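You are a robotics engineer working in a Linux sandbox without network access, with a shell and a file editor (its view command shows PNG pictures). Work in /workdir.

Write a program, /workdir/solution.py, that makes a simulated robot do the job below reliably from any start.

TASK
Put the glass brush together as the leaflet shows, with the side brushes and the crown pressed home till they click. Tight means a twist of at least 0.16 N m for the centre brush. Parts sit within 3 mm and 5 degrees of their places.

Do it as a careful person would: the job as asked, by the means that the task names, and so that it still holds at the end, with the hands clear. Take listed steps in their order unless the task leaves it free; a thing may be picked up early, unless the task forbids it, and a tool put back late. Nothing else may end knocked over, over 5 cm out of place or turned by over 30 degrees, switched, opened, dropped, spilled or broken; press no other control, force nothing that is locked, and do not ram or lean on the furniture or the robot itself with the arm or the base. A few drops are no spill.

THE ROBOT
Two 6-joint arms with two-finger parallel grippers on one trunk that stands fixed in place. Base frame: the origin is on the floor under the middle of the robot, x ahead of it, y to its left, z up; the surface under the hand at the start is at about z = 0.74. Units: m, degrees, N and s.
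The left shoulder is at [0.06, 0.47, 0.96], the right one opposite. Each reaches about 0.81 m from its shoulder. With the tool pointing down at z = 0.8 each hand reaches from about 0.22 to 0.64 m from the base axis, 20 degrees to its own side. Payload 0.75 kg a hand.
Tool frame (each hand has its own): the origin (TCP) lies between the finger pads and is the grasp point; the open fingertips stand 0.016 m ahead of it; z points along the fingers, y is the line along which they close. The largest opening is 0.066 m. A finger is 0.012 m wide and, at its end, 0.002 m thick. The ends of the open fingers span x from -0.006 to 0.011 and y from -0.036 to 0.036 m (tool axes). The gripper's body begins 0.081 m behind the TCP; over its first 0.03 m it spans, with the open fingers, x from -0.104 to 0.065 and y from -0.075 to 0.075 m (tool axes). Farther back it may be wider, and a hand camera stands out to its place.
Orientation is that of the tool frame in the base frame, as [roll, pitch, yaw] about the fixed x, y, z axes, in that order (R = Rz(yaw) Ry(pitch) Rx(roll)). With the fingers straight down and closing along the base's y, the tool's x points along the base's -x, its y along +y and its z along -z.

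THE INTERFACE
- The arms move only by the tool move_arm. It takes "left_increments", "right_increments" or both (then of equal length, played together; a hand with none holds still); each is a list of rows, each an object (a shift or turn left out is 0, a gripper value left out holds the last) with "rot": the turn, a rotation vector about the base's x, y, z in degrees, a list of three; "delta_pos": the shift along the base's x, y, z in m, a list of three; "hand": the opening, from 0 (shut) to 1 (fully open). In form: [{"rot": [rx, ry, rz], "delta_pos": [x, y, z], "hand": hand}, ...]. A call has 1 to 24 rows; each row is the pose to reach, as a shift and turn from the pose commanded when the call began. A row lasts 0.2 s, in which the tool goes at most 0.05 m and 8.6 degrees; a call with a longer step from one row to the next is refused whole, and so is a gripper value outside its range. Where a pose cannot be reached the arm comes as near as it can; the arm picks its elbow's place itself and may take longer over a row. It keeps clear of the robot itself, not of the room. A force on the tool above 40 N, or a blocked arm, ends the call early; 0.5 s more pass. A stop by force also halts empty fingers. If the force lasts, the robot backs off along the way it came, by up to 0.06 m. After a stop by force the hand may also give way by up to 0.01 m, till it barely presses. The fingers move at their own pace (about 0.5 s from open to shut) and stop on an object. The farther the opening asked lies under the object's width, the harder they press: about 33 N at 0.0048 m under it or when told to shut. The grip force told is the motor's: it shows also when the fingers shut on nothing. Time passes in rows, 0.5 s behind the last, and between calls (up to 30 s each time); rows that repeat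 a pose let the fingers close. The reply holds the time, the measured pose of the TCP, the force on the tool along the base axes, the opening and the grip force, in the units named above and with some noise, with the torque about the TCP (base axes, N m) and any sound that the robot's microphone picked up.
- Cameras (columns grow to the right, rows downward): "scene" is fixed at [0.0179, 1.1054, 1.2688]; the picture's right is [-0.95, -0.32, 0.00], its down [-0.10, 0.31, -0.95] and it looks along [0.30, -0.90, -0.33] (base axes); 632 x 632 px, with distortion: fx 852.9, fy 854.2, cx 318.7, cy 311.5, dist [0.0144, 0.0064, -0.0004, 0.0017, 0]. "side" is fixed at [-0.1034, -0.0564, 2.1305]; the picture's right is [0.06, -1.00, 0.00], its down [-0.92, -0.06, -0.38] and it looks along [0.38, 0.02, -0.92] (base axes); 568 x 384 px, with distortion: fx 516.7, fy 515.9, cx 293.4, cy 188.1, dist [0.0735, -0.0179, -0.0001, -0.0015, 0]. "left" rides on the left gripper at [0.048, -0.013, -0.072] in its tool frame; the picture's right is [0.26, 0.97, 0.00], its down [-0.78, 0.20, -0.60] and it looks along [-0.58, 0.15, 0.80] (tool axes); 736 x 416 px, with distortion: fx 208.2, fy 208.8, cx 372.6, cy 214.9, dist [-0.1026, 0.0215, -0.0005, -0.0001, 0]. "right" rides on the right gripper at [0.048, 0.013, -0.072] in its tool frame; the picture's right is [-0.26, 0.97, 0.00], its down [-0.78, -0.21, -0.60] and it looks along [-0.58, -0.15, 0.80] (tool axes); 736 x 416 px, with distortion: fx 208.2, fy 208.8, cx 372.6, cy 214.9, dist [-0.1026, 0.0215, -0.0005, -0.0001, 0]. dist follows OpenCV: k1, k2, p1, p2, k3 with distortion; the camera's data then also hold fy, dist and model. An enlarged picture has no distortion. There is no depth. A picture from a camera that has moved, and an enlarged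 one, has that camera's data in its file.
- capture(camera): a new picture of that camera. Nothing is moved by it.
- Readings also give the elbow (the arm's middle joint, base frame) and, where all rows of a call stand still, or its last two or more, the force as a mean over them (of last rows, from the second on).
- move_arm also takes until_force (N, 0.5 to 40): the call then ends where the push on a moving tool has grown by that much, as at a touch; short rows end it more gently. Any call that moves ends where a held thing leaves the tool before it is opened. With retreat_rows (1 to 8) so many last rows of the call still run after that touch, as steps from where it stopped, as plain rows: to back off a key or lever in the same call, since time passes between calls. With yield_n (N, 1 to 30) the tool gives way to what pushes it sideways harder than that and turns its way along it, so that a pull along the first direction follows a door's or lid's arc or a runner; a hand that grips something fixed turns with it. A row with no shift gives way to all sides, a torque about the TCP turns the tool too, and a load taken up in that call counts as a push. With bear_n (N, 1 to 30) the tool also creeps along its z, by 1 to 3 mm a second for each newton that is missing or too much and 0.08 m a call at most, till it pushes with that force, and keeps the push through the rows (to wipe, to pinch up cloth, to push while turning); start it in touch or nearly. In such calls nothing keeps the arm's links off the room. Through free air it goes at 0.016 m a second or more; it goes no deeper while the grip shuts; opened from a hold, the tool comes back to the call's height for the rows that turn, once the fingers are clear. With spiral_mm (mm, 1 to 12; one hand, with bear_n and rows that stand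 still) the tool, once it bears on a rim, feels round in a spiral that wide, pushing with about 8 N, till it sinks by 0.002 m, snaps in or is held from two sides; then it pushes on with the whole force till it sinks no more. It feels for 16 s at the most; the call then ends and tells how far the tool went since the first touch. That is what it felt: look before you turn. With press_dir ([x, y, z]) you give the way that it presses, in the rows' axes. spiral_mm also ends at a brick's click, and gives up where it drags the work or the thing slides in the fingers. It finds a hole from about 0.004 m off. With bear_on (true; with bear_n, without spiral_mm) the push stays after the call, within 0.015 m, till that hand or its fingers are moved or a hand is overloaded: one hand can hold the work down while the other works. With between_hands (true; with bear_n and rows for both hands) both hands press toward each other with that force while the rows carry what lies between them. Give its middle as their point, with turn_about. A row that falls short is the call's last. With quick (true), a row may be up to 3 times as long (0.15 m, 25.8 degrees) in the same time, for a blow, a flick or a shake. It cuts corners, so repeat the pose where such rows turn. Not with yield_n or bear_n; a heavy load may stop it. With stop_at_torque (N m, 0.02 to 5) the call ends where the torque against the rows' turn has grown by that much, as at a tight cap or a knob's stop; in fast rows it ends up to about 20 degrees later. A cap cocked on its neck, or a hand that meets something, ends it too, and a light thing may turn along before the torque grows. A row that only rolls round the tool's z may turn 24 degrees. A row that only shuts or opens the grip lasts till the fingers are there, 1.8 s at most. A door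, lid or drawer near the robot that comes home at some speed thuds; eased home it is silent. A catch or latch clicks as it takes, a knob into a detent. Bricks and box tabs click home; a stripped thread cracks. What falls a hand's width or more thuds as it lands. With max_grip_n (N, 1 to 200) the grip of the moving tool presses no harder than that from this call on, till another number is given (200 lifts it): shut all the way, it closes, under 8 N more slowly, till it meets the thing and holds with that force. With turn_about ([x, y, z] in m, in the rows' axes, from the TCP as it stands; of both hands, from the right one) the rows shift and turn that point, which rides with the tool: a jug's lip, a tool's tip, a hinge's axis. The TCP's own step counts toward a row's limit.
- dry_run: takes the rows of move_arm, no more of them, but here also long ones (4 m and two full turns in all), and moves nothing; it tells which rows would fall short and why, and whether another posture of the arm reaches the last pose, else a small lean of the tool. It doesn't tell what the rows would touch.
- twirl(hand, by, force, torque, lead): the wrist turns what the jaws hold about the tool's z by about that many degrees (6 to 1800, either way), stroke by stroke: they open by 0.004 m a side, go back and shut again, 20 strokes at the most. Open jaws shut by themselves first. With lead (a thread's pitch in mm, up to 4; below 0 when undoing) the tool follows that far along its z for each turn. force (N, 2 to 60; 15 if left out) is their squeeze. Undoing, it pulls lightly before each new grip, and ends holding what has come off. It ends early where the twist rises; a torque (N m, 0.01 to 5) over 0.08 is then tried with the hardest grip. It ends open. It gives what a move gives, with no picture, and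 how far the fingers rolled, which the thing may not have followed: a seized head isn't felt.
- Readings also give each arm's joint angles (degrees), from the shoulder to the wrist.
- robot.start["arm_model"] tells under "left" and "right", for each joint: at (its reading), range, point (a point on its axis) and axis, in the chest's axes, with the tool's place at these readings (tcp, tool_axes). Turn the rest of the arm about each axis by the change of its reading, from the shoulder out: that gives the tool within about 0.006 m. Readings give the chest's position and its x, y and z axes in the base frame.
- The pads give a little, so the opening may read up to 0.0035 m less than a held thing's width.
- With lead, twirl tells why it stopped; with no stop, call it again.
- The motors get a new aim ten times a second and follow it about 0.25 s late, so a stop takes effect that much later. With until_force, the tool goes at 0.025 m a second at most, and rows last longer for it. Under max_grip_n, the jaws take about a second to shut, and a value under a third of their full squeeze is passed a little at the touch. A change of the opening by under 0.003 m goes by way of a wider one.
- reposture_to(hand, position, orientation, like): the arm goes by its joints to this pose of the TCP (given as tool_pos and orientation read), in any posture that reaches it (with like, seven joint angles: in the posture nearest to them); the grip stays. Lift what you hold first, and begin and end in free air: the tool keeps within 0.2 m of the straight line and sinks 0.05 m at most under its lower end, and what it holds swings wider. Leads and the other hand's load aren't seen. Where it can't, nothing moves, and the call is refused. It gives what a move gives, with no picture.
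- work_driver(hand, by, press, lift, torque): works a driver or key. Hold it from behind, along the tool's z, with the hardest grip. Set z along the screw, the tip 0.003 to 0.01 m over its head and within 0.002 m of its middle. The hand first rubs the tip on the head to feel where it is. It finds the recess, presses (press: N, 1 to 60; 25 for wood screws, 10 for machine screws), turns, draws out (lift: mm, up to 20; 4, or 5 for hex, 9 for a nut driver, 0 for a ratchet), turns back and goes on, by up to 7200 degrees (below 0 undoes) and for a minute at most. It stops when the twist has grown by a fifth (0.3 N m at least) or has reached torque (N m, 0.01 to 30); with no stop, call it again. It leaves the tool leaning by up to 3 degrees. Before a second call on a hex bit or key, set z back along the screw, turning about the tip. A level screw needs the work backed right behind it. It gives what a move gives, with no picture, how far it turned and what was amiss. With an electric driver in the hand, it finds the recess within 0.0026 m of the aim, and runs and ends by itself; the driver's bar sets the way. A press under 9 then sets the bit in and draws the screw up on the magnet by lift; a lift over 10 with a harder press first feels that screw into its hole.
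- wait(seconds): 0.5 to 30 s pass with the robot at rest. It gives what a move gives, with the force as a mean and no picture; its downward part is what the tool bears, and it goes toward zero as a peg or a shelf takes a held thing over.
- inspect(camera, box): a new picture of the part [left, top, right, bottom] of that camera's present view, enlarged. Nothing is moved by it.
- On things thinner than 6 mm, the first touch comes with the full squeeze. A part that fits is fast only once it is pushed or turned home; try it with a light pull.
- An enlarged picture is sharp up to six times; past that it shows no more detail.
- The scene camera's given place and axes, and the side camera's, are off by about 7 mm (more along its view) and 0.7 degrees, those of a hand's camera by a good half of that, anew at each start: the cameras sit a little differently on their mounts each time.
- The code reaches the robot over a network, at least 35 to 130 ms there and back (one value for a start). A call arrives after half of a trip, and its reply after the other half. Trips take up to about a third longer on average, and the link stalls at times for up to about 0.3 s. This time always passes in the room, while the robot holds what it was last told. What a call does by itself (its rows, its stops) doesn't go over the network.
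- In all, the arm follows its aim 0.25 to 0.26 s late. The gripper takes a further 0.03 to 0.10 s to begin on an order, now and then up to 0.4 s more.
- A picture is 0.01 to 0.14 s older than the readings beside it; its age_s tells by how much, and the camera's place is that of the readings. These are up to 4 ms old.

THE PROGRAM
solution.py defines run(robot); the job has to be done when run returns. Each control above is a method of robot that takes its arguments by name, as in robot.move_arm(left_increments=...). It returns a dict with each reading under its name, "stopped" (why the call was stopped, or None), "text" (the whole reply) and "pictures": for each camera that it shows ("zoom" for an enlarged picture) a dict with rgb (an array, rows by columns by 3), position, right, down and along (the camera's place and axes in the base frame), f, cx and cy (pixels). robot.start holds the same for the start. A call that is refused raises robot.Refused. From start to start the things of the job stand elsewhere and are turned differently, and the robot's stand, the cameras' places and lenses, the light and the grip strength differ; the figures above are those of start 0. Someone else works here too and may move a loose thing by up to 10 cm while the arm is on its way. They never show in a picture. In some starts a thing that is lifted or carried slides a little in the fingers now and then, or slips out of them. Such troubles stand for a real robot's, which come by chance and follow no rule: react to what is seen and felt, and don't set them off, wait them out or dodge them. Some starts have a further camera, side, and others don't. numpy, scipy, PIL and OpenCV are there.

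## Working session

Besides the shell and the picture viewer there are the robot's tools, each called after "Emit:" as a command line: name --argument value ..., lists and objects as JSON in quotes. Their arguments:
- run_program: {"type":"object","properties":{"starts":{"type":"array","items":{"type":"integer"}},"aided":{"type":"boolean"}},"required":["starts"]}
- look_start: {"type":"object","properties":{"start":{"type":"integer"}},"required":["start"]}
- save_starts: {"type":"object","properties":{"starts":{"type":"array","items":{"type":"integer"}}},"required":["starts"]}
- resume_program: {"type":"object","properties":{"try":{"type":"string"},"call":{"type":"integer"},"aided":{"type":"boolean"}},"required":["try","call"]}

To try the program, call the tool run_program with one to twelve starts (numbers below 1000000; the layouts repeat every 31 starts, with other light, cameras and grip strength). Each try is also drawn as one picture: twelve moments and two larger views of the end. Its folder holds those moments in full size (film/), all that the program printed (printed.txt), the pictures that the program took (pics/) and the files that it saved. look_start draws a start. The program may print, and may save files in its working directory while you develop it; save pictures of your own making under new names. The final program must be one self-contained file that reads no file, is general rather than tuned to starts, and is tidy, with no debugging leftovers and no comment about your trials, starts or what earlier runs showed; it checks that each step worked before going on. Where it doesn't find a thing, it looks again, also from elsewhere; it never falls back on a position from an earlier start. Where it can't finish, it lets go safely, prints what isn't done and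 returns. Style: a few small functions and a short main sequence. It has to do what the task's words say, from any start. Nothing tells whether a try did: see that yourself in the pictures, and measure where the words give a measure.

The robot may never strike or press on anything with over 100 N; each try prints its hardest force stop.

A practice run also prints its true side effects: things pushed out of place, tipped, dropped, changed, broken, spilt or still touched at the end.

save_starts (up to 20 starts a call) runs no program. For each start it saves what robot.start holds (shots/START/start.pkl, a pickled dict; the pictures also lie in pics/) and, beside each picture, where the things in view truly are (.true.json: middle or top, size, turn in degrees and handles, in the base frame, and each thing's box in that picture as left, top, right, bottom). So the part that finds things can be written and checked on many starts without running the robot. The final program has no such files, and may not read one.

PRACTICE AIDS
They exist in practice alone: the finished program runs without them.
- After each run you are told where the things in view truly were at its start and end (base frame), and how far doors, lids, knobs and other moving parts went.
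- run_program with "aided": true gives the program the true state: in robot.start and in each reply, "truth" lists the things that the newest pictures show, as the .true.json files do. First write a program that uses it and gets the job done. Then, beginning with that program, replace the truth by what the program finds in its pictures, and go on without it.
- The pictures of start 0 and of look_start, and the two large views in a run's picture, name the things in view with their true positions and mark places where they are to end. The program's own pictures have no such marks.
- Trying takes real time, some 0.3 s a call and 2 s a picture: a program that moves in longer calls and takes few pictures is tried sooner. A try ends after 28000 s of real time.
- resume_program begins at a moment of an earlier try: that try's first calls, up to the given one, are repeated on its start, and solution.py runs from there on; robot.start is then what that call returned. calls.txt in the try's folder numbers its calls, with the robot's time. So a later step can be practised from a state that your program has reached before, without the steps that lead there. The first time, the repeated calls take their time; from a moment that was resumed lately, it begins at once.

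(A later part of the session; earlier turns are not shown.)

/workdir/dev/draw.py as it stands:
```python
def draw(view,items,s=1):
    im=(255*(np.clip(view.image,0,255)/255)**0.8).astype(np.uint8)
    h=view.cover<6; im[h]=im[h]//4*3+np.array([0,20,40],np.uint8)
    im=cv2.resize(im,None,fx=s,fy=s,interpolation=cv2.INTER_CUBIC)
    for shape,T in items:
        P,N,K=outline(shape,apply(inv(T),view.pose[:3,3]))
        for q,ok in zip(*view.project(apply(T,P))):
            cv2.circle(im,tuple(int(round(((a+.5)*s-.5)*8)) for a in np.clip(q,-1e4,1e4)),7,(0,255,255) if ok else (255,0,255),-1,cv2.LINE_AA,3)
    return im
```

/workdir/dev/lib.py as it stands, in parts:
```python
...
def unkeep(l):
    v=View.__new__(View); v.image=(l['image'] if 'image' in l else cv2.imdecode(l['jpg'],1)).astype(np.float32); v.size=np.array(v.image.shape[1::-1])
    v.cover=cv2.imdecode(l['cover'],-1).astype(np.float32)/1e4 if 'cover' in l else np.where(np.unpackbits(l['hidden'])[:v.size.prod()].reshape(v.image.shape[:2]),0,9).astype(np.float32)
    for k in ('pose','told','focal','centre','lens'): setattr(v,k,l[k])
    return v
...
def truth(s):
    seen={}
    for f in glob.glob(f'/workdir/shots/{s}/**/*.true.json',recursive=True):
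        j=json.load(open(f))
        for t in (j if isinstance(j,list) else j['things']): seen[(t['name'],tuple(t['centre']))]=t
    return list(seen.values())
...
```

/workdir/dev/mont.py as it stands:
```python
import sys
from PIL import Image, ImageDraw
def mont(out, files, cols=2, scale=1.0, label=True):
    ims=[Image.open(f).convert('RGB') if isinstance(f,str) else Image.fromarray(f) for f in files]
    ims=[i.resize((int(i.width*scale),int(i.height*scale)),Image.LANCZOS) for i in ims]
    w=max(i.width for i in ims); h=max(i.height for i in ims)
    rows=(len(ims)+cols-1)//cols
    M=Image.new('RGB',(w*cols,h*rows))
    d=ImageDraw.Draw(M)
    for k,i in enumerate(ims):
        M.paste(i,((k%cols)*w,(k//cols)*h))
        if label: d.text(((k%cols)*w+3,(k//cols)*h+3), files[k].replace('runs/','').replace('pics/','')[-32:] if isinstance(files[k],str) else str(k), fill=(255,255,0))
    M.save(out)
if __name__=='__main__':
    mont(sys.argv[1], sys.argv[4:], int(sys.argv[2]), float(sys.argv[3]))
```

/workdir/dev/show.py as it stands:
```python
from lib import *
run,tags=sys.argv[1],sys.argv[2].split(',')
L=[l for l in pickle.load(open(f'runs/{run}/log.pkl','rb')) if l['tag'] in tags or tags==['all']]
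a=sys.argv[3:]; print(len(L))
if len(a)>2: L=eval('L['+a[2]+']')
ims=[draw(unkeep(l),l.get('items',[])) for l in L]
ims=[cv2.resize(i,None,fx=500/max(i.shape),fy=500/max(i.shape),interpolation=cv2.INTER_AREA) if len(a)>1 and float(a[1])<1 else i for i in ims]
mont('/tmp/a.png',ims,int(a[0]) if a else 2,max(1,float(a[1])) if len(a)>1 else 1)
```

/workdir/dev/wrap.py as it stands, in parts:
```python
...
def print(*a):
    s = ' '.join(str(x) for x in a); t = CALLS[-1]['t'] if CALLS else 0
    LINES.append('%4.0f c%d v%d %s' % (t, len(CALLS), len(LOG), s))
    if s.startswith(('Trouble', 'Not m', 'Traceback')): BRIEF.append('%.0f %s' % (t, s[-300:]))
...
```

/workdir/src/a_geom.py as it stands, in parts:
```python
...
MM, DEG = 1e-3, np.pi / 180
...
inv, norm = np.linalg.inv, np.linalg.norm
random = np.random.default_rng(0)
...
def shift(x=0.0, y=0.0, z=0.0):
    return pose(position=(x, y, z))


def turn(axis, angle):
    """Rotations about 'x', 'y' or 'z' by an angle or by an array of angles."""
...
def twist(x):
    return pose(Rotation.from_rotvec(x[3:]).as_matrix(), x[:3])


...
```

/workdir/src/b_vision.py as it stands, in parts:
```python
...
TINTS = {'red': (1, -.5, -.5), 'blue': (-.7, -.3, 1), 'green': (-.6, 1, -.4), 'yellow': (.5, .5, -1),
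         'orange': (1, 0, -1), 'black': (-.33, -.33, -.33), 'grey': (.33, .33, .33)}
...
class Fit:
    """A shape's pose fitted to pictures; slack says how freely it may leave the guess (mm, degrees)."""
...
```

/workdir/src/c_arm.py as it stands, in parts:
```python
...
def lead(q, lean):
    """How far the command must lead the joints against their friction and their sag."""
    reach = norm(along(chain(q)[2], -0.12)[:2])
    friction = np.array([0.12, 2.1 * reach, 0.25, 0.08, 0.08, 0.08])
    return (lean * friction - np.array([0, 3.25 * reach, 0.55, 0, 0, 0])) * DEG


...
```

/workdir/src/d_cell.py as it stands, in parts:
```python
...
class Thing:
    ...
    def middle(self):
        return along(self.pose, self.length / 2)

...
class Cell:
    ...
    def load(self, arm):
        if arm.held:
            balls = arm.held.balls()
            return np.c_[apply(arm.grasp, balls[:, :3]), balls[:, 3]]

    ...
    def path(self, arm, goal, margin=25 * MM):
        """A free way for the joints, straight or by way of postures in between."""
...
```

```bash
cd /workdir; grep -h -E "tighten|stopped in" runs/018_*/lines.txt | cut -c1-150; grep -h "heard" runs/018_*/lines.txt | grep -v "snap" | cut -c1-200; grep -c "hover" runs/018_*/lines.txt; grep -h -o "heard:.*" runs/018_*/calls.txt | sort | uniq -c
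```

```text
 561 c163 v24   stroke 43.2 M [0.41, -0.31, -0.38] F [-6.5 -5.5  0.3] [ 0.3 -0.1 -0.3] stopped in row 7 (ri
 574 c171 v25    tighten M [-0.29, 0.11, 0.29] F [-7.2 -9.  12.4] [ 0.1  0.1  0.9  0.  -0.5  1.1] w28.7
 575 c172 v25    tighten M [-0.44, 0.24, 0.42] F [ 8.4  5.7 19.6] [ 0.1  0.4  0.3  0.1 -0.   1.3] w28.7
 559 c156 v24   stroke 57.6 M [0.26, -0.33, -0.35] F [-0.6 -0.2  1.9] [ 0.2  0.2 -0.3] stopped in row 9 (ri
 573 c164 v25    tighten M [-0.24, 0.36, 0.33] F [ 8.   7.6 17. ] [-0.   0.   0.3  0.5 -0.   1.1] w28.8
 583 c167 v24   stroke 43.2 M [0.12, -0.46, -0.28] F [-8.4 -8.7 -0.4] [-0.5  0.   0.2] stopped in row 8 (ri
 596 c175 v25    tighten M [0.02, 0.02, 0.42] F [15.7 15.5  5.4] [ 0.1 -0.5  0.8 -0.2 -0.7  1.8] w28.9
 610 c171 v24   stroke 50.4 M [-0.23, -0.25, -0.35] F [0.3 2.  0.5] [-0.3 -0.1 -3.4] stopped in row 8 (ri
 623 c179 v25    tighten M [0.3, -0.15, 0.38] F [-12.4 -13.1   3.9] [-0.   0.1  0.1 -0.1 -0.2  1.4] w28.6
 589 c168 v24   stroke 57.6 M [0.48, -0.46, -0.36] F [ -9.6 -11.3  -0.6] [-0.4  0.4 -1.8] stopped in row 9 (ri
 603 c176 v25    tighten M [0.45, -0.12, 0.37] F [ -7.5 -11.1   7. ] [-0.   0.1  0.1  0.1  0.   1.4] w28.8
 581 c168 v24   stroke 57.6 M [0.36, -0.32, -0.37] F [-3.7 -2.5  0.5] [ 0.   0.4 -2. ] stopped in row 9 (ri
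 594 c176 v25    tighten M [0.01, 0.02, 0.32] F [-5.5 -9.   7.6] [-0.1 -0.1  0.4  0.4 -0.2  1.2] w28.7
 606 c173 v26   stroke 57.6 M [-0.05, -0.13, -0.34] F [-0.4 -0.4 -0.5] [ 0.4 -0.4 -0.5] stopped in row 10 (r
 618 c181 v27    tighten M [-0.21, 0.1, 0.46] F [ 0.4 -1.2  9.8] [ 0.   0.2  0.1  0.  -0.2  1.6] w28.8
 557 c160 v24   stroke 50.4 M [0.09, -0.12, -0.29] F [-1.4  0.2  1.3] [ 0.4  0.1 -0.6] stopped in row 8 (ri
 569 c168 v25    tighten M [0.06, 0.05, 0.4] F [ -5.7 -10.    8.5] [ 0.   0.3  0.1  0.3 -0.1  1.2] w28.5
 581 c162 v24   stroke 36.0 M [0.32, -0.29, -0.31] F [1.4 2.8 4. ] [ 0.1  0.1 -0.3] stopped in row 6 (ri
 593 c170 v25    tighten M [0.0, -0.06, 0.33] F [ -7.4 -10.7   6.7] [ 0.   0.  -0.1 -0.1  0.2  1.3] w28.6
 599 c186 v27   stroke 93.60000000000001 M [-0.16, -0.11, -0.32] F [4.1 9.9 5.6] [-0.1  0.8 -0.3] stopped in row 14 (r
 614 c194 v28    tighten M [-0.25, 0.35, 0.44] F [12.3 10.1  7.4] [ 0.1  0.1  1.5 -0.6 -1.4  1.2] w28.8
 624 c181 v26   stroke 36.0 M [0.34, -0.21, -0.33] F [-5.3 -3.7 -0.7] [0.3 0.3 2.3] stopped in row 7 (ri
 636 c189 v27    tighten M [-0.15, 0.23, 0.33] F [-5.6 -6.8  7.6] [ 0.1  0.   0.2  0.2 -0.2  1.2] w28.8
 581 c180 v27   stroke 64.8 M [0.12, 0.22, -0.26] F [ 8.2 -6.9  6.5] [ 1.2 -2.3 -0.7] stopped in row 10 (l
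 595 c188 v28    tighten M [0.28, 0.17, 0.51] F [  5.5 -12.6   9.3] [ 0.   0.3  0.9 -0.2 -0.5  0.8] w28.7
runs/018_start0/lines.txt:7
runs/018_start10/lines.txt:8
runs/018_start11/lines.txt:1
runs/018_start12/lines.txt:9
runs/018_start13/lines.txt:7
runs/018_start14/lines.txt:7
runs/018_start3/lines.txt:8
runs/018_start4/lines.txt:11
runs/018_start5/lines.txt:7
runs/018_start6/lines.txt:8
runs/018_start8/lines.txt:8
runs/018_start9/lines.txt:7
```

```bash
cd /workdir; export PYTHONPATH=$PYTHONPATH:dev; cat > dev/q4.py <<'E'
from lib import *
rows=[]
for run in sorted(glob.glob('runs/018_start*')):
    C=pickle.load(open(run+'/calls.pkl','rb'))
    for side in ('left','right'):
        cs=[c for c in C if c['side']==side]; E=[];D=[]
        for a,b in zip(cs,cs[1:]):
            r=b['options'][side+'_increments']
            if b['stopped'] or len(r)<4 or len(r)>=24 or r[-1]==r[-2] or r[-2]!=r[-3]: continue
            qt=b['aim']-lead(b['q'],0)
            d=(qt-a['q'])/DEG
            if abs(d).max()>6: continue
            E.append((b['q']-qt)/DEG); D.append(d)
        E=np.array(E);D=np.array(D)
        out=[]
        for j in range(6):
            p=D[:,j]>0.25; m=D[:,j]<-0.25
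            f=lambda x:(np.median(x),1.48*np.median(abs(x-np.median(x)))) if len(x)>2 else (np.nan,np.nan)
            out.append('%+.2f/%+.2f~%.2f'%(f(E[p,j])[0],f(E[m,j])[0],np.nanmean([f(E[p,j])[1],f(E[m,j])[1]])))
        print(run[9:],side[0],len(E),'  '.join(out))
    for c in C:
        r=c['options'][c['side']+'_increments']
        if len(r)>19 and 'stop_at_torque' in c['options']: rows.append((-c['moment']@c['tool'][:3,2],bool(c['stopped'])))
rows=np.array(rows); print('free',rows[rows[:,1]==0,0].round(2)); print('stop',rows[rows[:,1]==1,0].round(2))
E
python3 dev/q4.py 2>/dev/null
```

```text
start0 l 28 -0.00/+0.05~0.09  -0.24/+0.05~0.12  +0.08/+0.20~0.23  -0.10/+0.05~0.24  -0.33/+0.10~0.19  -0.13/+0.22~0.22
start0 r 71 -0.04/+0.01~0.15  -0.07/+0.02~0.30  +0.00/+0.12~0.30  -0.13/-0.02~0.16  -0.00/+0.01~0.25  -0.24/+0.12~0.23
start10 l 33 -0.06/+0.05~0.17  -0.19/+0.05~0.17  -0.14/+0.19~0.36  -0.17/+0.32~0.24  -0.13/+0.21~0.24  -0.19/+0.06~0.44
start10 r 63 +0.02/-0.02~0.13  -0.13/+0.04~0.19  -0.24/+0.28~0.40  -0.01/+0.04~0.15  -0.24/+0.07~0.24  -0.26/+0.09~0.25
start11 l 1 +nan/+nan~nan  +nan/+nan~nan  +nan/+nan~nan  +nan/+nan~nan  +nan/+nan~nan  +nan/+nan~nan
start11 r 38 -0.11/+0.05~0.13  +0.06/-0.07~0.28  -0.07/+0.06~0.35  -0.05/+nan~0.12  -0.01/+0.05~0.27  -0.15/-0.02~0.17
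start12 l 29 -0.06/-0.04~0.12  -0.60/+0.23~0.25  +0.04/-0.04~0.50  -0.04/+0.10~0.30  -0.17/-0.13~0.42  +0.02/+0.18~0.28
start12 r 97 +0.04/+0.06~0.13  -0.31/+0.11~0.25  -0.09/+0.25~0.32  -0.13/+0.16~0.31  +0.05/+0.00~0.23  +0.04/+0.05~0.31
start13 l 35 -0.11/+0.01~0.10  -0.11/+0.05~0.20  +0.05/+0.03~0.38  -0.04/+0.09~0.14  -0.09/+0.04~0.25  -0.01/-0.09~0.31
start13 r 63 -0.08/-0.10~0.12  -0.22/+0.14~0.29  -0.10/+0.17~0.31  -0.00/+0.01~0.20  -0.12/-0.03~0.25  -0.13/+0.21~0.30
start14 l 30 -0.03/-0.04~0.07  -0.17/+0.01~0.41  -0.18/+0.16~0.44  +0.00/-0.01~0.22  -0.29/-0.08~0.22  +0.06/-0.01~0.30
start14 r 72 -0.04/+0.14~0.13  -0.03/+0.04~0.24  -0.09/+0.08~0.34  -0.10/+0.02~0.23  -0.02/+0.04~0.26  -0.12/+0.08~0.28
start3 l 25 -0.07/+0.09~0.05  -0.08/+0.14~0.15  -0.08/-0.00~0.30  +0.04/-0.04~0.23  -0.11/+0.02~0.20  +0.17/+0.15~0.13
start3 r 69 +0.03/+0.06~0.13  -0.14/+0.13~0.22  -0.17/+0.27~0.27  -0.04/+0.05~0.16  -0.14/+0.02~0.26  -0.01/-0.04~0.28
start4 l 17 -0.04/+0.02~0.10  +0.07/+0.34~0.27  -0.19/-0.19~0.31  +0.06/+0.25~0.28  -0.16/+0.37~0.24  -0.20/+0.16~0.34
start4 r 90 -0.12/+0.08~0.10  -0.25/+0.20~0.24  -0.16/+0.23~0.29  -0.04/+0.08~0.21  -0.09/+0.03~0.24  -0.19/+0.08~0.23
start5 l 24 +0.03/+0.01~0.09  -0.04/+0.21~0.23  -0.03/+0.20~0.36  -0.11/+0.11~0.16  -0.02/+0.02~0.20  +0.06/+0.18~0.15
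start5 r 61 +0.01/+0.02~0.08  -0.09/+0.02~0.21  -0.07/+0.09~0.30  +0.02/+0.04~0.15  -0.08/+0.04~0.24  -0.07/+0.09~0.29
start6 l 22 +0.16/-0.04~0.22  -0.05/+0.03~0.22  -0.06/+0.05~0.33  +nan/+0.03~0.23  -0.24/+0.05~0.27  +0.14/-0.27~0.23
start6 r 89 -0.04/+0.15~0.10  +0.07/-0.03~0.23  -0.17/+0.01~0.39  -0.04/+0.06~0.25  -0.13/+0.12~0.30  +0.10/+0.01~0.18
start8 l 23 +0.01/+0.04~0.06  +0.07/-0.01~0.15  -0.12/-0.00~0.23  -0.05/-0.05~0.14  -0.18/-0.02~0.22  +0.17/+0.02~0.27
start8 r 79 -0.02/+0.03~0.13  -0.15/+0.22~0.22  -0.11/+0.17~0.22  -0.07/+0.11~0.24  -0.05/+0.01~0.16  -0.13/+0.02~0.23
start9 l 64 -0.06/-0.00~0.10  +0.04/+0.13~0.17  -0.05/-0.01~0.28  +0.10/+0.16~0.18  +0.03/-0.00~0.24  -0.04/-0.12~0.22
start9 r 30 -0.02/+0.08~0.11  -0.01/+0.06~0.21  -0.08/+0.22~0.35  +0.02/+0.01~0.20  -0.11/-0.01~0.35  -0.05/+0.02~0.16
free [ 0.11  0.07  0.07  0.07  0.09  0.12  0.05  0.11  0.09  0.04  0.09  0.1   0.04  0.04  0.09  0.07  0.06  0.13 -0.02 -0.04  0.08  0.09 -0.02  0.12  0.03  0.01  0.03  0.06
 -0.01  0.04 -0.    0.02  0.08  0.02  0.05  0.07  0.06  0.09  0.09  0.03  0.08  0.11  0.07  0.04  0.11  0.08  0.05 -0.01  0.05  0.04  0.1   0.09  0.1   0.08  0.13  0.09
  0.09  0.07  0.01  0.07  0.06  0.01  0.05  0.01  0.09  0.07  0.07  0.05  0.12  0.08  0.11  0.06  0.08  0.1   0.1   0.07  0.06  0.04  0.09  0.05]
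stop [-0.38 -0.35 -0.12 -0.35 -0.36 -0.37 -0.34 -0.29 -0.31 -0.33]
```

```bash
cd /workdir; export PYTHONPATH=$PYTHONPATH:dev; cat > dev/q5.py <<'E'
from lib import *
for run in sorted(glob.glob('runs/%s_start*'%sys.argv[1])):
    n=int(run.split('start')[1])
    if not os.path.exists(f'shots/{n}'): continue
    S=pickle.load(open(run+'/states.pkl','rb'))[0]
    T=truth(n); b=[t for t in T if t['name']=='brush base'][0]
    off=S['base'][0][:2,3]-b['centre'][:2]
    P=np.array([t['centre'] for t in T])[:,:2]
    print(run,(off*1000).round(),[(nm[:3],int(norm(P-(Thing(nm,p).middle()[:2]-off),axis=1).min()*1000)) for nm,p in S['loose']])
E
python3 dev/q5.py 018; python3 dev/q5.py 017; grep -h -E "see (cent|crow|red|blue|guid).* 2 mid" runs/018_*/lines.txt | awk '{print}' | python3 -c "
import sys,re,numpy as np
for l in sys.stdin:
    m=re.search(r'mid \[(.*?)\] rot \[(.*?)\] s([\d.]+)',l); d=np.array(m[1].split(),float); r=np.array(m[2].split(),float)
    if np.linalg.norm(d)>4 or np.linalg.norm(r)>3 or float(m[3])<0.45: print(l.strip())
"; grep -h -o "heard.*" runs/018_*/lines.txt | sort | uniq -c
```

```text
runs/018_start0 [ 1. -1.] [('cen', 1), ('cro', 1), ('red', 15), ('red', 2), ('blu', 0), ('blu', 0), ('gui', 1)]
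runs/018_start10 [0. 2.] [('cen', 1), ('cro', 0), ('red', 1), ('red', 1), ('blu', 1), ('blu', 3), ('gui', 2)]
runs/018_start11 [5. 2.] [('cen', 1), ('cro', 2), ('red', 0), ('red', 1), ('blu', 15), ('blu', 3), ('gui', 0)]
runs/018_start12 [2. 3.] [('cen', 0), ('cro', 2), ('red', 0), ('red', 0), ('blu', 1), ('blu', 10), ('gui', 0)]
runs/018_start13 [-4.  2.] [('cen', 2), ('cro', 3), ('red', 2), ('red', 1), ('blu', 0), ('blu', 2), ('gui', 2)]
runs/018_start14 [ 3. -9.] [('cen', 3), ('cro', 3), ('red', 5), ('red', 6), ('blu', 2), ('blu', 3), ('gui', 6)]
runs/018_start3 [ 5. -3.] [('cen', 1), ('cro', 1), ('red', 0), ('red', 1), ('blu', 1), ('blu', 1), ('gui', 4)]
runs/018_start4 [ 3. -3.] [('cen', 1), ('cro', 4), ('red', 0), ('red', 3), ('blu', 2), ('blu', 3), ('gui', 4)]
runs/018_start5 [ 4. -1.] [('cen', 0), ('cro', 0), ('red', 0), ('red', 1), ('blu', 1), ('blu', 0), ('gui', 0)]
runs/018_start6 [6. 0.] [('cen', 0), ('cro', 5), ('red', 0), ('red', 2), ('blu', 1), ('blu', 1), ('gui', 1)]
runs/018_start8 [-3. -5.] [('cen', 2), ('cro', 7), ('red', 3), ('red', 3), ('blu', 5), ('blu', 2), ('gui', 3)]
runs/018_start9 [ 2. -2.] [('cen', 1), ('cro', 4), ('red', 1), ('red', 2), ('blu', 2), ('blu', 2), ('gui', 1)]
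runs/017_start0 [ 1. -2.] [('cen', 1), ('cro', 3), ('red', 1), ('red', 6), ('blu', 0), ('blu', 14), ('gui', 1)]
runs/017_start1 [ 2. -0.] [('cen', 5), ('cro', 0), ('red', 1), ('red', 0), ('blu', 0), ('blu', 1), ('gui', 1)]
runs/017_start2 [-5. -2.] [('cen', 1), ('cro', 2), ('red', 1), ('red', 2), ('blu', 0), ('blu', 2), ('gui', 1)]
runs/017_start3 [ 4. -4.] [('cen', 1), ('cro', 1), ('red', 1), ('red', 1), ('blu', 1), ('blu', 1), ('gui', 3)]
runs/017_start6 [7. 0.] [('cen', 0), ('cro', 7), ('red', 0), ('red', 10), ('blu', 0), ('blu', 0), ('gui', 1)]
runs/017_start7 [ 1. -3.] [('cen', 2), ('cro', 3), ('red', 4), ('red', 2), ('blu', 3), ('blu', 3), ('gui', 3)]
1303 c378 v66  see blue b 2 mid [-0.3  6.6  0.5] rot [ 3.4 -3.9 -0.1] s0.29 n390
1440 c403 v76  see blue b 2 mid [0.1 1.4 0.7] rot [-0.4  1.1  0. ] s0.37 n376
721 c208 v30  see crown 2 mid [0.  0.1 4.3] rot [-2.2 -1.3 -0. ] s0.42 n96
829 c239 v37  see red br 2 mid [-0.9  1.5  0.4] rot [-0.  -0.2  4.8] s0.53 n453
1136 c337 v54  see red br 2 mid [2.3 1.3 3.3] rot [-0.2 -0.5 -0. ] s0.59 n382
1247 c373 v61  see blue b 2 mid [ 0.9  0.1 -1.3] rot [ 0.1  0.2 -3.1] s0.49 n357
1384 c412 v68  see blue b 2 mid [0.8 0.3 0.4] rot [-0.2  0.4  4.6] s0.55 n485
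691 c203 v30  see crown 2 mid [ 0.5 -0.9  0.9] rot [3.4 0.6 0. ] s0.66 n127
366 c84 v11  see centre 2 mid [1.1 0.9 0.4] rot [-0.1 -0.1  7.7] s0.55 n530
399 c93 v13  see centre 2 mid [-1.6 -1.   4. ] rot [-0.3  1.3 -0. ] s0.57 n550
1026 c308 v53  see blue b 2 mid [ 2.  -1.4  1.8] rot [ 0.4  0.8 -3.8] s0.55 n490
1068 c323 v55  see blue b 2 mid [-2.8  1.7  3.3] rot [-4.   2.9 -0. ] s0.61 n293
1240 c370 v67  see blue b 2 mid [-2.3  0.6  3.4] rot [-2.2  2.3  0. ] s0.71 n276
371 c85 v11  see centre 2 mid [-0.2 -0.9  0.7] rot [ 0.   0.3 -3.1] s0.49 n547
685 c198 v30  see crown 2 mid [-0.4 -0.1  3.6] rot [ 3.4 -1.4  0. ] s0.58 n94
853 c248 v40  see red br 2 mid [-0.1 -0.9 -6.6] rot [-0.3  0.8  0. ] s0.51 n356
1105 c313 v54  see blue b 2 mid [ 0.7 -1.   1.4] rot [ 1.7 -0.2  0. ] s0.42 n271
352 c82 v11  see centre 2 mid [1.  3.7 1.7] rot [ 0.3 -0.2  2.3] s0.54 n528
1052 c321 v54  see blue b 2 mid [ 0.3  2.3 -1.6] rot [ 0.3 -0.1  1.4] s0.42 n496
1268 c376 v64  see blue b 2 mid [ 0.7  0.9 -0. ] rot [-0.3 -0.5  1. ] s0.34 n229
1459 c423 v73  see guide  2 mid [0.5 3.5 3.8] rot [ 0.5 -1.1  0.2] s0.68 n440
967 c288 v46  see red br 2 mid [ 0.2 -0.5 -4.2] rot [ 0.1 -0.2  0. ] s0.58 n480
     55 heard: snap
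```

```bash
cd /workdir; export PYTHONPATH=$PYTHONPATH:dev; python3 dev/show.py 018_start10 all 2 1 "66:68]+L[76:78"; grep -n "1268 c376" runs/018_*/lines.txt | cut -c1-60;  grep -n "1052 c321" runs/018_*/lines.txt | cut -c1-60
```

```text
87
runs/018_start6/lines.txt:123:1268 c376 v64  see blue b 2 mi
runs/018_start6/lines.txt:124:1268 c376 v66  see base 2 mid 
runs/018_start6/lines.txt:105:1052 c321 v54  see blue b 2 mi
```

View /tmp/a.png

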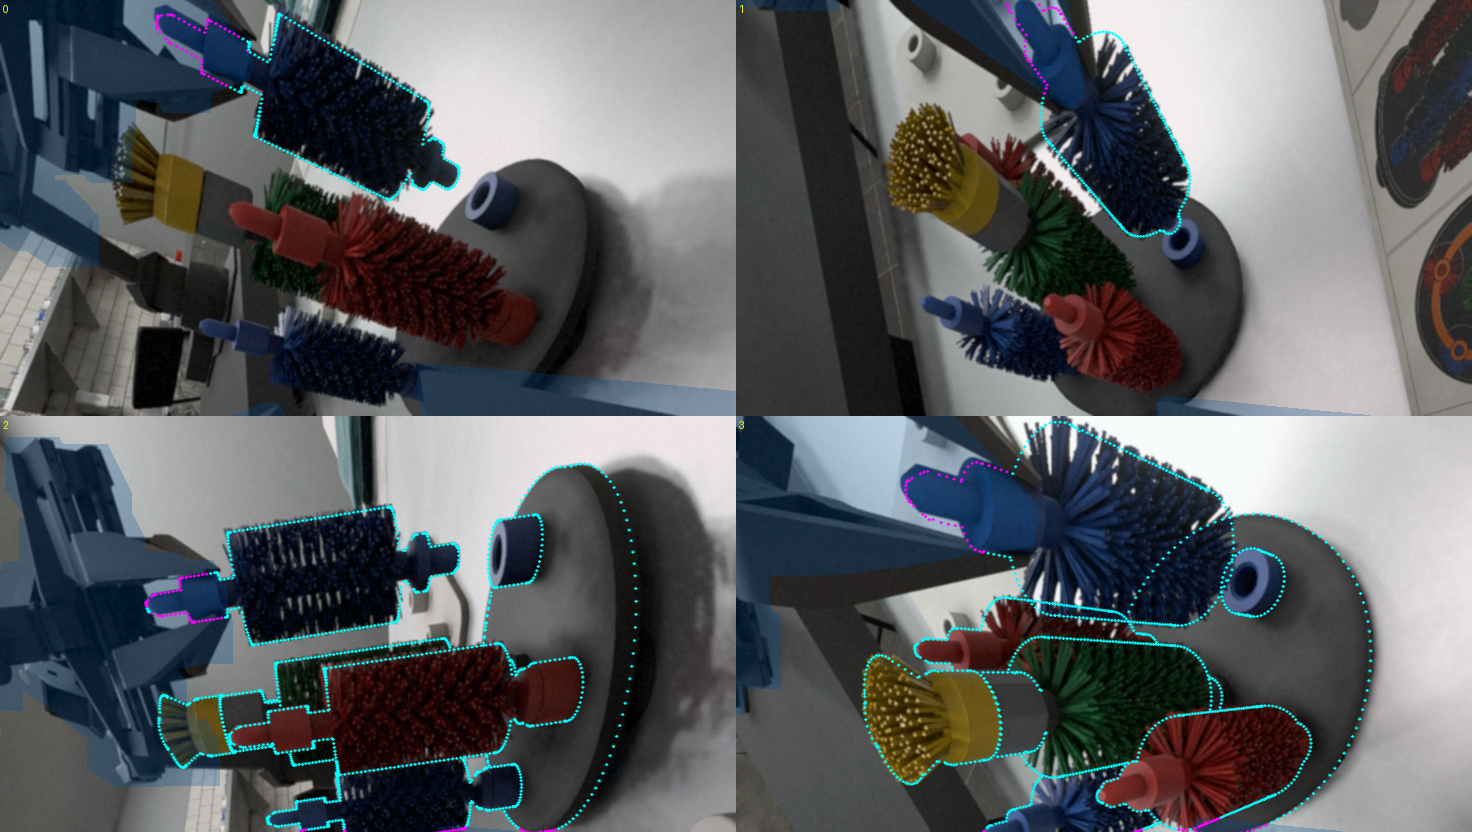

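```bash
cd /workdir; export PYTHONPATH=$PYTHONPATH:dev; cat > dev/q6.py <<'E'
from lib import *
import lib
cases=[]
for run in sys.argv[1:]:
    L=pickle.load(open(f'runs/{run}/log.pkl','rb'))
    for a,b in zip(L,L[1:]):
        if a['tag']!='wide' and a['call']==b['call'] and a['items'] and len(a['items'])==len(b['items']):
            for shape,T in a['items']:
                if shape[0][0] in('blue','red','grey') and len(shape) in (5,9):
                    others=[Thing('base',P,s) for s,P in a['items'] if s[0][0]=='black'][:1]
                    cases.append((shape[2][0],a,b,shape,T,others))
print(len(cases))
T0=dict(TINTS)
for dark in (0,0.1,0.2,0.35):
    for c in ('red','blue','green'): TINTS[c]=tuple(np.array(T0[c])-dark/3)
    rng=np.random.default_rng(1); R={}
    for c,a,b,shape,T,others in cases:
        views=[unkeep(a),unkeep(b)]
        g=T@twist(rng.normal(0,1,6)*[2*MM,2*MM,3*MM,1.5*DEG,1.5*DEG,0])
        f=Fit(views,shape,g,(6,6,6,3,3,3),8,others)
        an=rng.uniform(0,7); w=Fit(views,shape,T@shift(0.035*np.cos(an),0.035*np.sin(an),rng.normal()*0.02),(6,6,6,3,3,3),8,others)
        fl=Fit(views,shape,T@shift(z=shape[5 if len(shape)==9 else 2][1][2:4].sum())@turn('x',np.pi),(6,6,6,6,6,1),10,others)
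        lost=norm((w.pose-T)[:3,3])>0.01
        R.setdefault(c,[]).append((f.score,norm((inv(T)@f.pose)[:2,3])/MM,abs((inv(T)@f.pose)[2,3])/MM,w.score*lost,f.score-fl.score))
    for c,r in R.items():
        r=np.array(r); print(dark,c,len(r),'score',np.percentile(r[:,0],[0,10,50]),'lat',np.percentile(r[:,1],[50,90,100]),'ax',np.percentile(r[:,2],[50,90,100]),'wrong',np.percentile(r[:,3],[50,90,100]),'flip',np.percentile(r[:,4],[0,10,50]))
E
time python3 dev/q6.py 018_start10 018_start6 018_start4 018_start12
```

```text
83
0 green 20 score [0.21 0.31 0.56] lat [ 0.05  3.21 14.99] ax [0.03 1.81 3.76] wrong [0.16 0.21 0.23] flip [-0.03  0.    0.14]
0 red 31 score [0.5  0.51 0.6 ] lat [0.17 0.48 1.01] ax [0.02 0.13 0.16] wrong [0.18 0.21 0.33] flip [0.08 0.11 0.17]
0 blue 32 score [0.31 0.39 0.59] lat [0.18 1.25 2.16] ax [0.04 0.16 0.33] wrong [0.17 0.22 0.32] flip [-0.18  0.06  0.15]
0.1 green 20 score [0.22 0.32 0.58] lat [ 0.06  1.91 15.72] ax [0.03 2.6  4.59] wrong [0.17 0.22 0.23] flip [-0.02 -0.    0.15]
0.1 red 31 score [0.54 0.56 0.62] lat [0.2  0.63 1.06] ax [0.03 0.2  0.31] wrong [0.17 0.21 0.32] flip [0.11 0.15 0.19]
0.1 blue 32 score [0.39 0.49 0.62] lat [0.2  1.45 1.99] ax [0.05 0.15 0.33] wrong [0.16 0.22 0.35] flip [-0.24  0.09  0.18]
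0.2 green 20 score [0.23 0.33 0.6 ] lat [ 0.07  4.24 15.96] ax [0.02 2.1  5.27] wrong [0.17 0.22 0.23] flip [-0.02 -0.    0.14]
0.2 red 31 score [0.56 0.6  0.64] lat [0.26 0.77 1.19] ax [0.06 0.35 0.53] wrong [0.18 0.22 0.34] flip [0.11 0.16 0.2 ]
0.2 blue 32 score [0.39 0.56 0.63] lat [0.27 1.45 1.91] ax [0.05 0.19 0.44] wrong [0.17 0.25 0.34] flip [-0.26  0.13  0.18]
0.35 green 20 score [0.23 0.35 0.61] lat [ 0.06  4.68 15.8 ] ax [0.03 2.33 4.42] wrong [0.18 0.23 0.23] flip [-0.04 -0.    0.15]
0.35 red 31 score [0.58 0.61 0.64] lat [0.25 0.83 1.23] ax [0.08 0.35 0.63] wrong [0.18 0.22 0.34] flip [0.1  0.16 0.2 ]
0.35 blue 32 score [0.39 0.57 0.64] lat [0.33 1.62 2.03] ax [0.08 0.32 0.42] wrong [0.18 0.26 0.33] flip [-0.28  0.12  0.18]
real	3m4.670s
user	3m2.994s
sys	0m0.120s
```

```bash
cd /workdir; export PYTHONPATH=$PYTHONPATH:dev; sed -e 's/for dark in (0,0.1,0.2,0.35)/for dark in (0.2,)/' -e 's/^        lost=/        if f.score<0.45 or f.score-fl.score<0.05: print(c,a["call"],len(a["items"]),len(others),T[:3,2:].T,"%.2f %.2f"%(f.score,fl.score))\n        lost=/' dev/q6.py > dev/q7.py; python3 dev/q7.py 018_start10 018_start6 018_start4 018_start12; grep -B3 -A8 "^1268 c376 v64" runs/018_start6/lines.txt | cut -c1-150
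```

```text
83
green 72 5 0 [[-0.55  0.84  0.03]
 [ 0.18  0.34  0.77]] 0.27 0.28
green 72 5 0 [[-0.76  0.54  0.34]
 [ 0.5  -0.41  0.75]] 0.36 0.31
green 72 5 0 [[-0.7   0.71 -0.  ]
 [ 0.2   0.3   0.8 ]] 0.34 0.36
green 72 5 0 [[ 0.1  -0.87  0.48]
 [ 0.17  0.29  0.75]] 0.23 0.24
blue 397 2 0 [[ 0.57 -0.82 -0.04]
 [ 0.27  0.42  0.76]] 0.39 0.65
0.2 green 20 score [0.23 0.33 0.6 ] lat [ 0.07  4.24 15.96] ax [0.02 2.1  5.27] wrong [0.17 0.22 0.23] flip [-0.02 -0.    0.14]
0.2 red 31 score [0.56 0.6  0.64] lat [0.26 0.77 1.19] ax [0.06 0.35 0.53] wrong [0.18 0.22 0.34] flip [0.11 0.16 0.2 ]
0.2 blue 32 score [0.39 0.56 0.63] lat [0.27 1.45 1.91] ax [0.05 0.19 0.44] wrong [0.17 0.25 0.34] flip [-0.26  0.13  0.18]
1217 c362 v63 take blue brush left 30 True cost 0.91
1230 c365 v63  see blue b 1 mid [-0.7  0.5  0.2] rot [-0. -0.  0.] s0.73 n195
1235 c368 v64   grip t1235 [ 0.2 -0.8  1. ] F [ 0.2 -0.1 -0.4] w16.7 
1268 c376 v64  see blue b 2 mid [ 0.7  0.9 -0. ] rot [-0.3 -0.5  1. ] s0.34 n229
1268 c376 v66  see base 2 mid [-0.2 -0.2  0.5] rot [-0.1 -0.  -0.1] s0.53 n1646
1298 c380 v66   hover t1298 [0.1 0.8 0.1] F [-6.   4.5 -2.1] w16.7 
1301 c381 v66   down t1301 [ 0.4 -2.2  0.8] F [-6.   4.8 -1.5] w16.7 
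1302 c382 v66   press t1302 [ 0.6 -2.7  1. ] F [-2.5  2.9  0.2] w16.7 
1303 c383 v66   press t1303 [ 0.6 -3.4  0.9] F [-8.4  8.3  3.1] w16.7 
1304 c384 v66   press t1304 [ 0.9 -2.8 -0.3] F [-3.2  3.5  9. ] w16.7 heard: snap
1333 c393 v66  see base 2 mid [-0.1  0.2 -0.3] rot [-0.   0.1  0.1] s0.52 n1708
1333 c393 v68  see blue b 2 mid [ 0.6 -0.5  0.8] rot [ 0.  -0.2 -0.7] s0.48 n262
```

```bash
cd /workdir; export PYTHONPATH=$PYTHONPATH:dev; grep -h " c72 " runs/018_start{10,6,4,12}/lines.txt | cut -c1-150;  grep -A6 " c397 " runs/018_start{10,6,4,12}/lines.txt | cut -c1-170; grep -c "find centre 2" runs/018_*/lines.txt
```

```text
 325 c72 v10  see centre 1 mid [-0.7 -0.3  0.6] rot [-0.2 -0.  -0. ] s0.75 n231
 341 c72 v8  find centre 2 [ 312.7 -270.6  835. ] up1.00 s0.49 290
 341 c72 v10  find centre 2 [127.6 408.6 777.3] up0.03 s0.22 52
 341 c72 v10  find centre 2 [ 433.2 -363.3  784.4] up0.34 s0.34 98
 341 c72 v10  find centre 2 [138.  363.2 801.1] up-0.00 s0.30 73
 341 c72 v10  find centre 2 [183.4 213.  786.8] up0.48 s0.20 49
 341 c72 v10 take centre brush right 0 True cost 0.29
runs/018_start10/lines.txt:1385 c397 v76  find base 8 [439.6 -80.8 855.6] up1.00 s0.50 1427
runs/018_start10/lines.txt:1385 c397 v76  find guide  8 [ 371.3 -411.6  755.1] up1.00 s0.70 768
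runs/018_start10/lines.txt-1440 c403 v76  see blue b 2 mid [0.1 1.4 0.7] rot [-0.4  1.1  0. ] s0.37 n376
runs/018_start10/lines.txt-1440 c403 v78  see base 2 mid [ 0.4 -0.5 -0.1] rot [0.1 0.2 0.1] s0.56 n1612
runs/018_start10/lines.txt-1452 c407 v78   hover t1452 [-0.7  0.2 -0.8] F [-8.8  8.7 -4.2] w16.6 
runs/018_start10/lines.txt-1454 c408 v78   down t1454 [ 1.  -1.   4.3] F [ 5.8 -5.9  0.7] w16.6 
runs/018_start10/lines.txt-1456 c409 v78   press t1456 [ 0.9 -1.1  4. ] F [ 6.2 -6.2  2.3] w16.6 
runs/018_start10/lines.txt-1457 c410 v78   press t1457 [ 0.7 -1.1  2.3] F [ 0.4 -0.4  4. ] w16.6 
--
runs/018_start12/lines.txt:1327 c397 v65  find blue b 2 [315.7 356.9 761.5] up-0.04 s0.38 181
runs/018_start12/lines.txt:1327 c397 v67  find blue b 2 [307.5 369.2 763.1] up0.00 s0.59 276
runs/018_start12/lines.txt:1327 c397 v67 take blue brush left 105 False cost 1.19
runs/018_start12/lines.txt-1339 c400 v67  see blue b 1 mid [ 0.1 -0.1  0.4] rot [ 0.   0.1 -0. ] s0.65 n239
runs/018_start12/lines.txt-1344 c403 v68   grip t1344 [ 0.8  0.1 -0.2] F [ 0.7 -0.5  1.4] w44.0 
runs/018_start12/lines.txt-1347 c404 v68 pass 0
runs/018_start12/lines.txt-1384 c412 v68  see blue b 2 mid [0.8 0.3 0.4] rot [-0.2  0.4  4.6] s0.55 n485
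runs/018_start12/lines.txt-1400 c416 v70  see blue b 1 mid [-1.1  0.   0.9] rot [ 0.1 -0.1 -0. ] s0.79 n159
runs/018_start12/lines.txt-1407 c420 v71   grip t1407 [-0.4 -0.6  4.1] F [ -5.7 -19.8  -7.5] w16.5 
runs/018_start0/lines.txt:1
runs/018_start10/lines.txt:1
runs/018_start11/lines.txt:1
runs/018_start12/lines.txt:5
runs/018_start13/lines.txt:1
runs/018_start14/lines.txt:1
runs/018_start3/lines.txt:1
runs/018_start4/lines.txt:1
runs/018_start5/lines.txt:1
runs/018_start6/lines.txt:1
runs/018_start8/lines.txt:1
runs/018_start9/lines.txt:1
```

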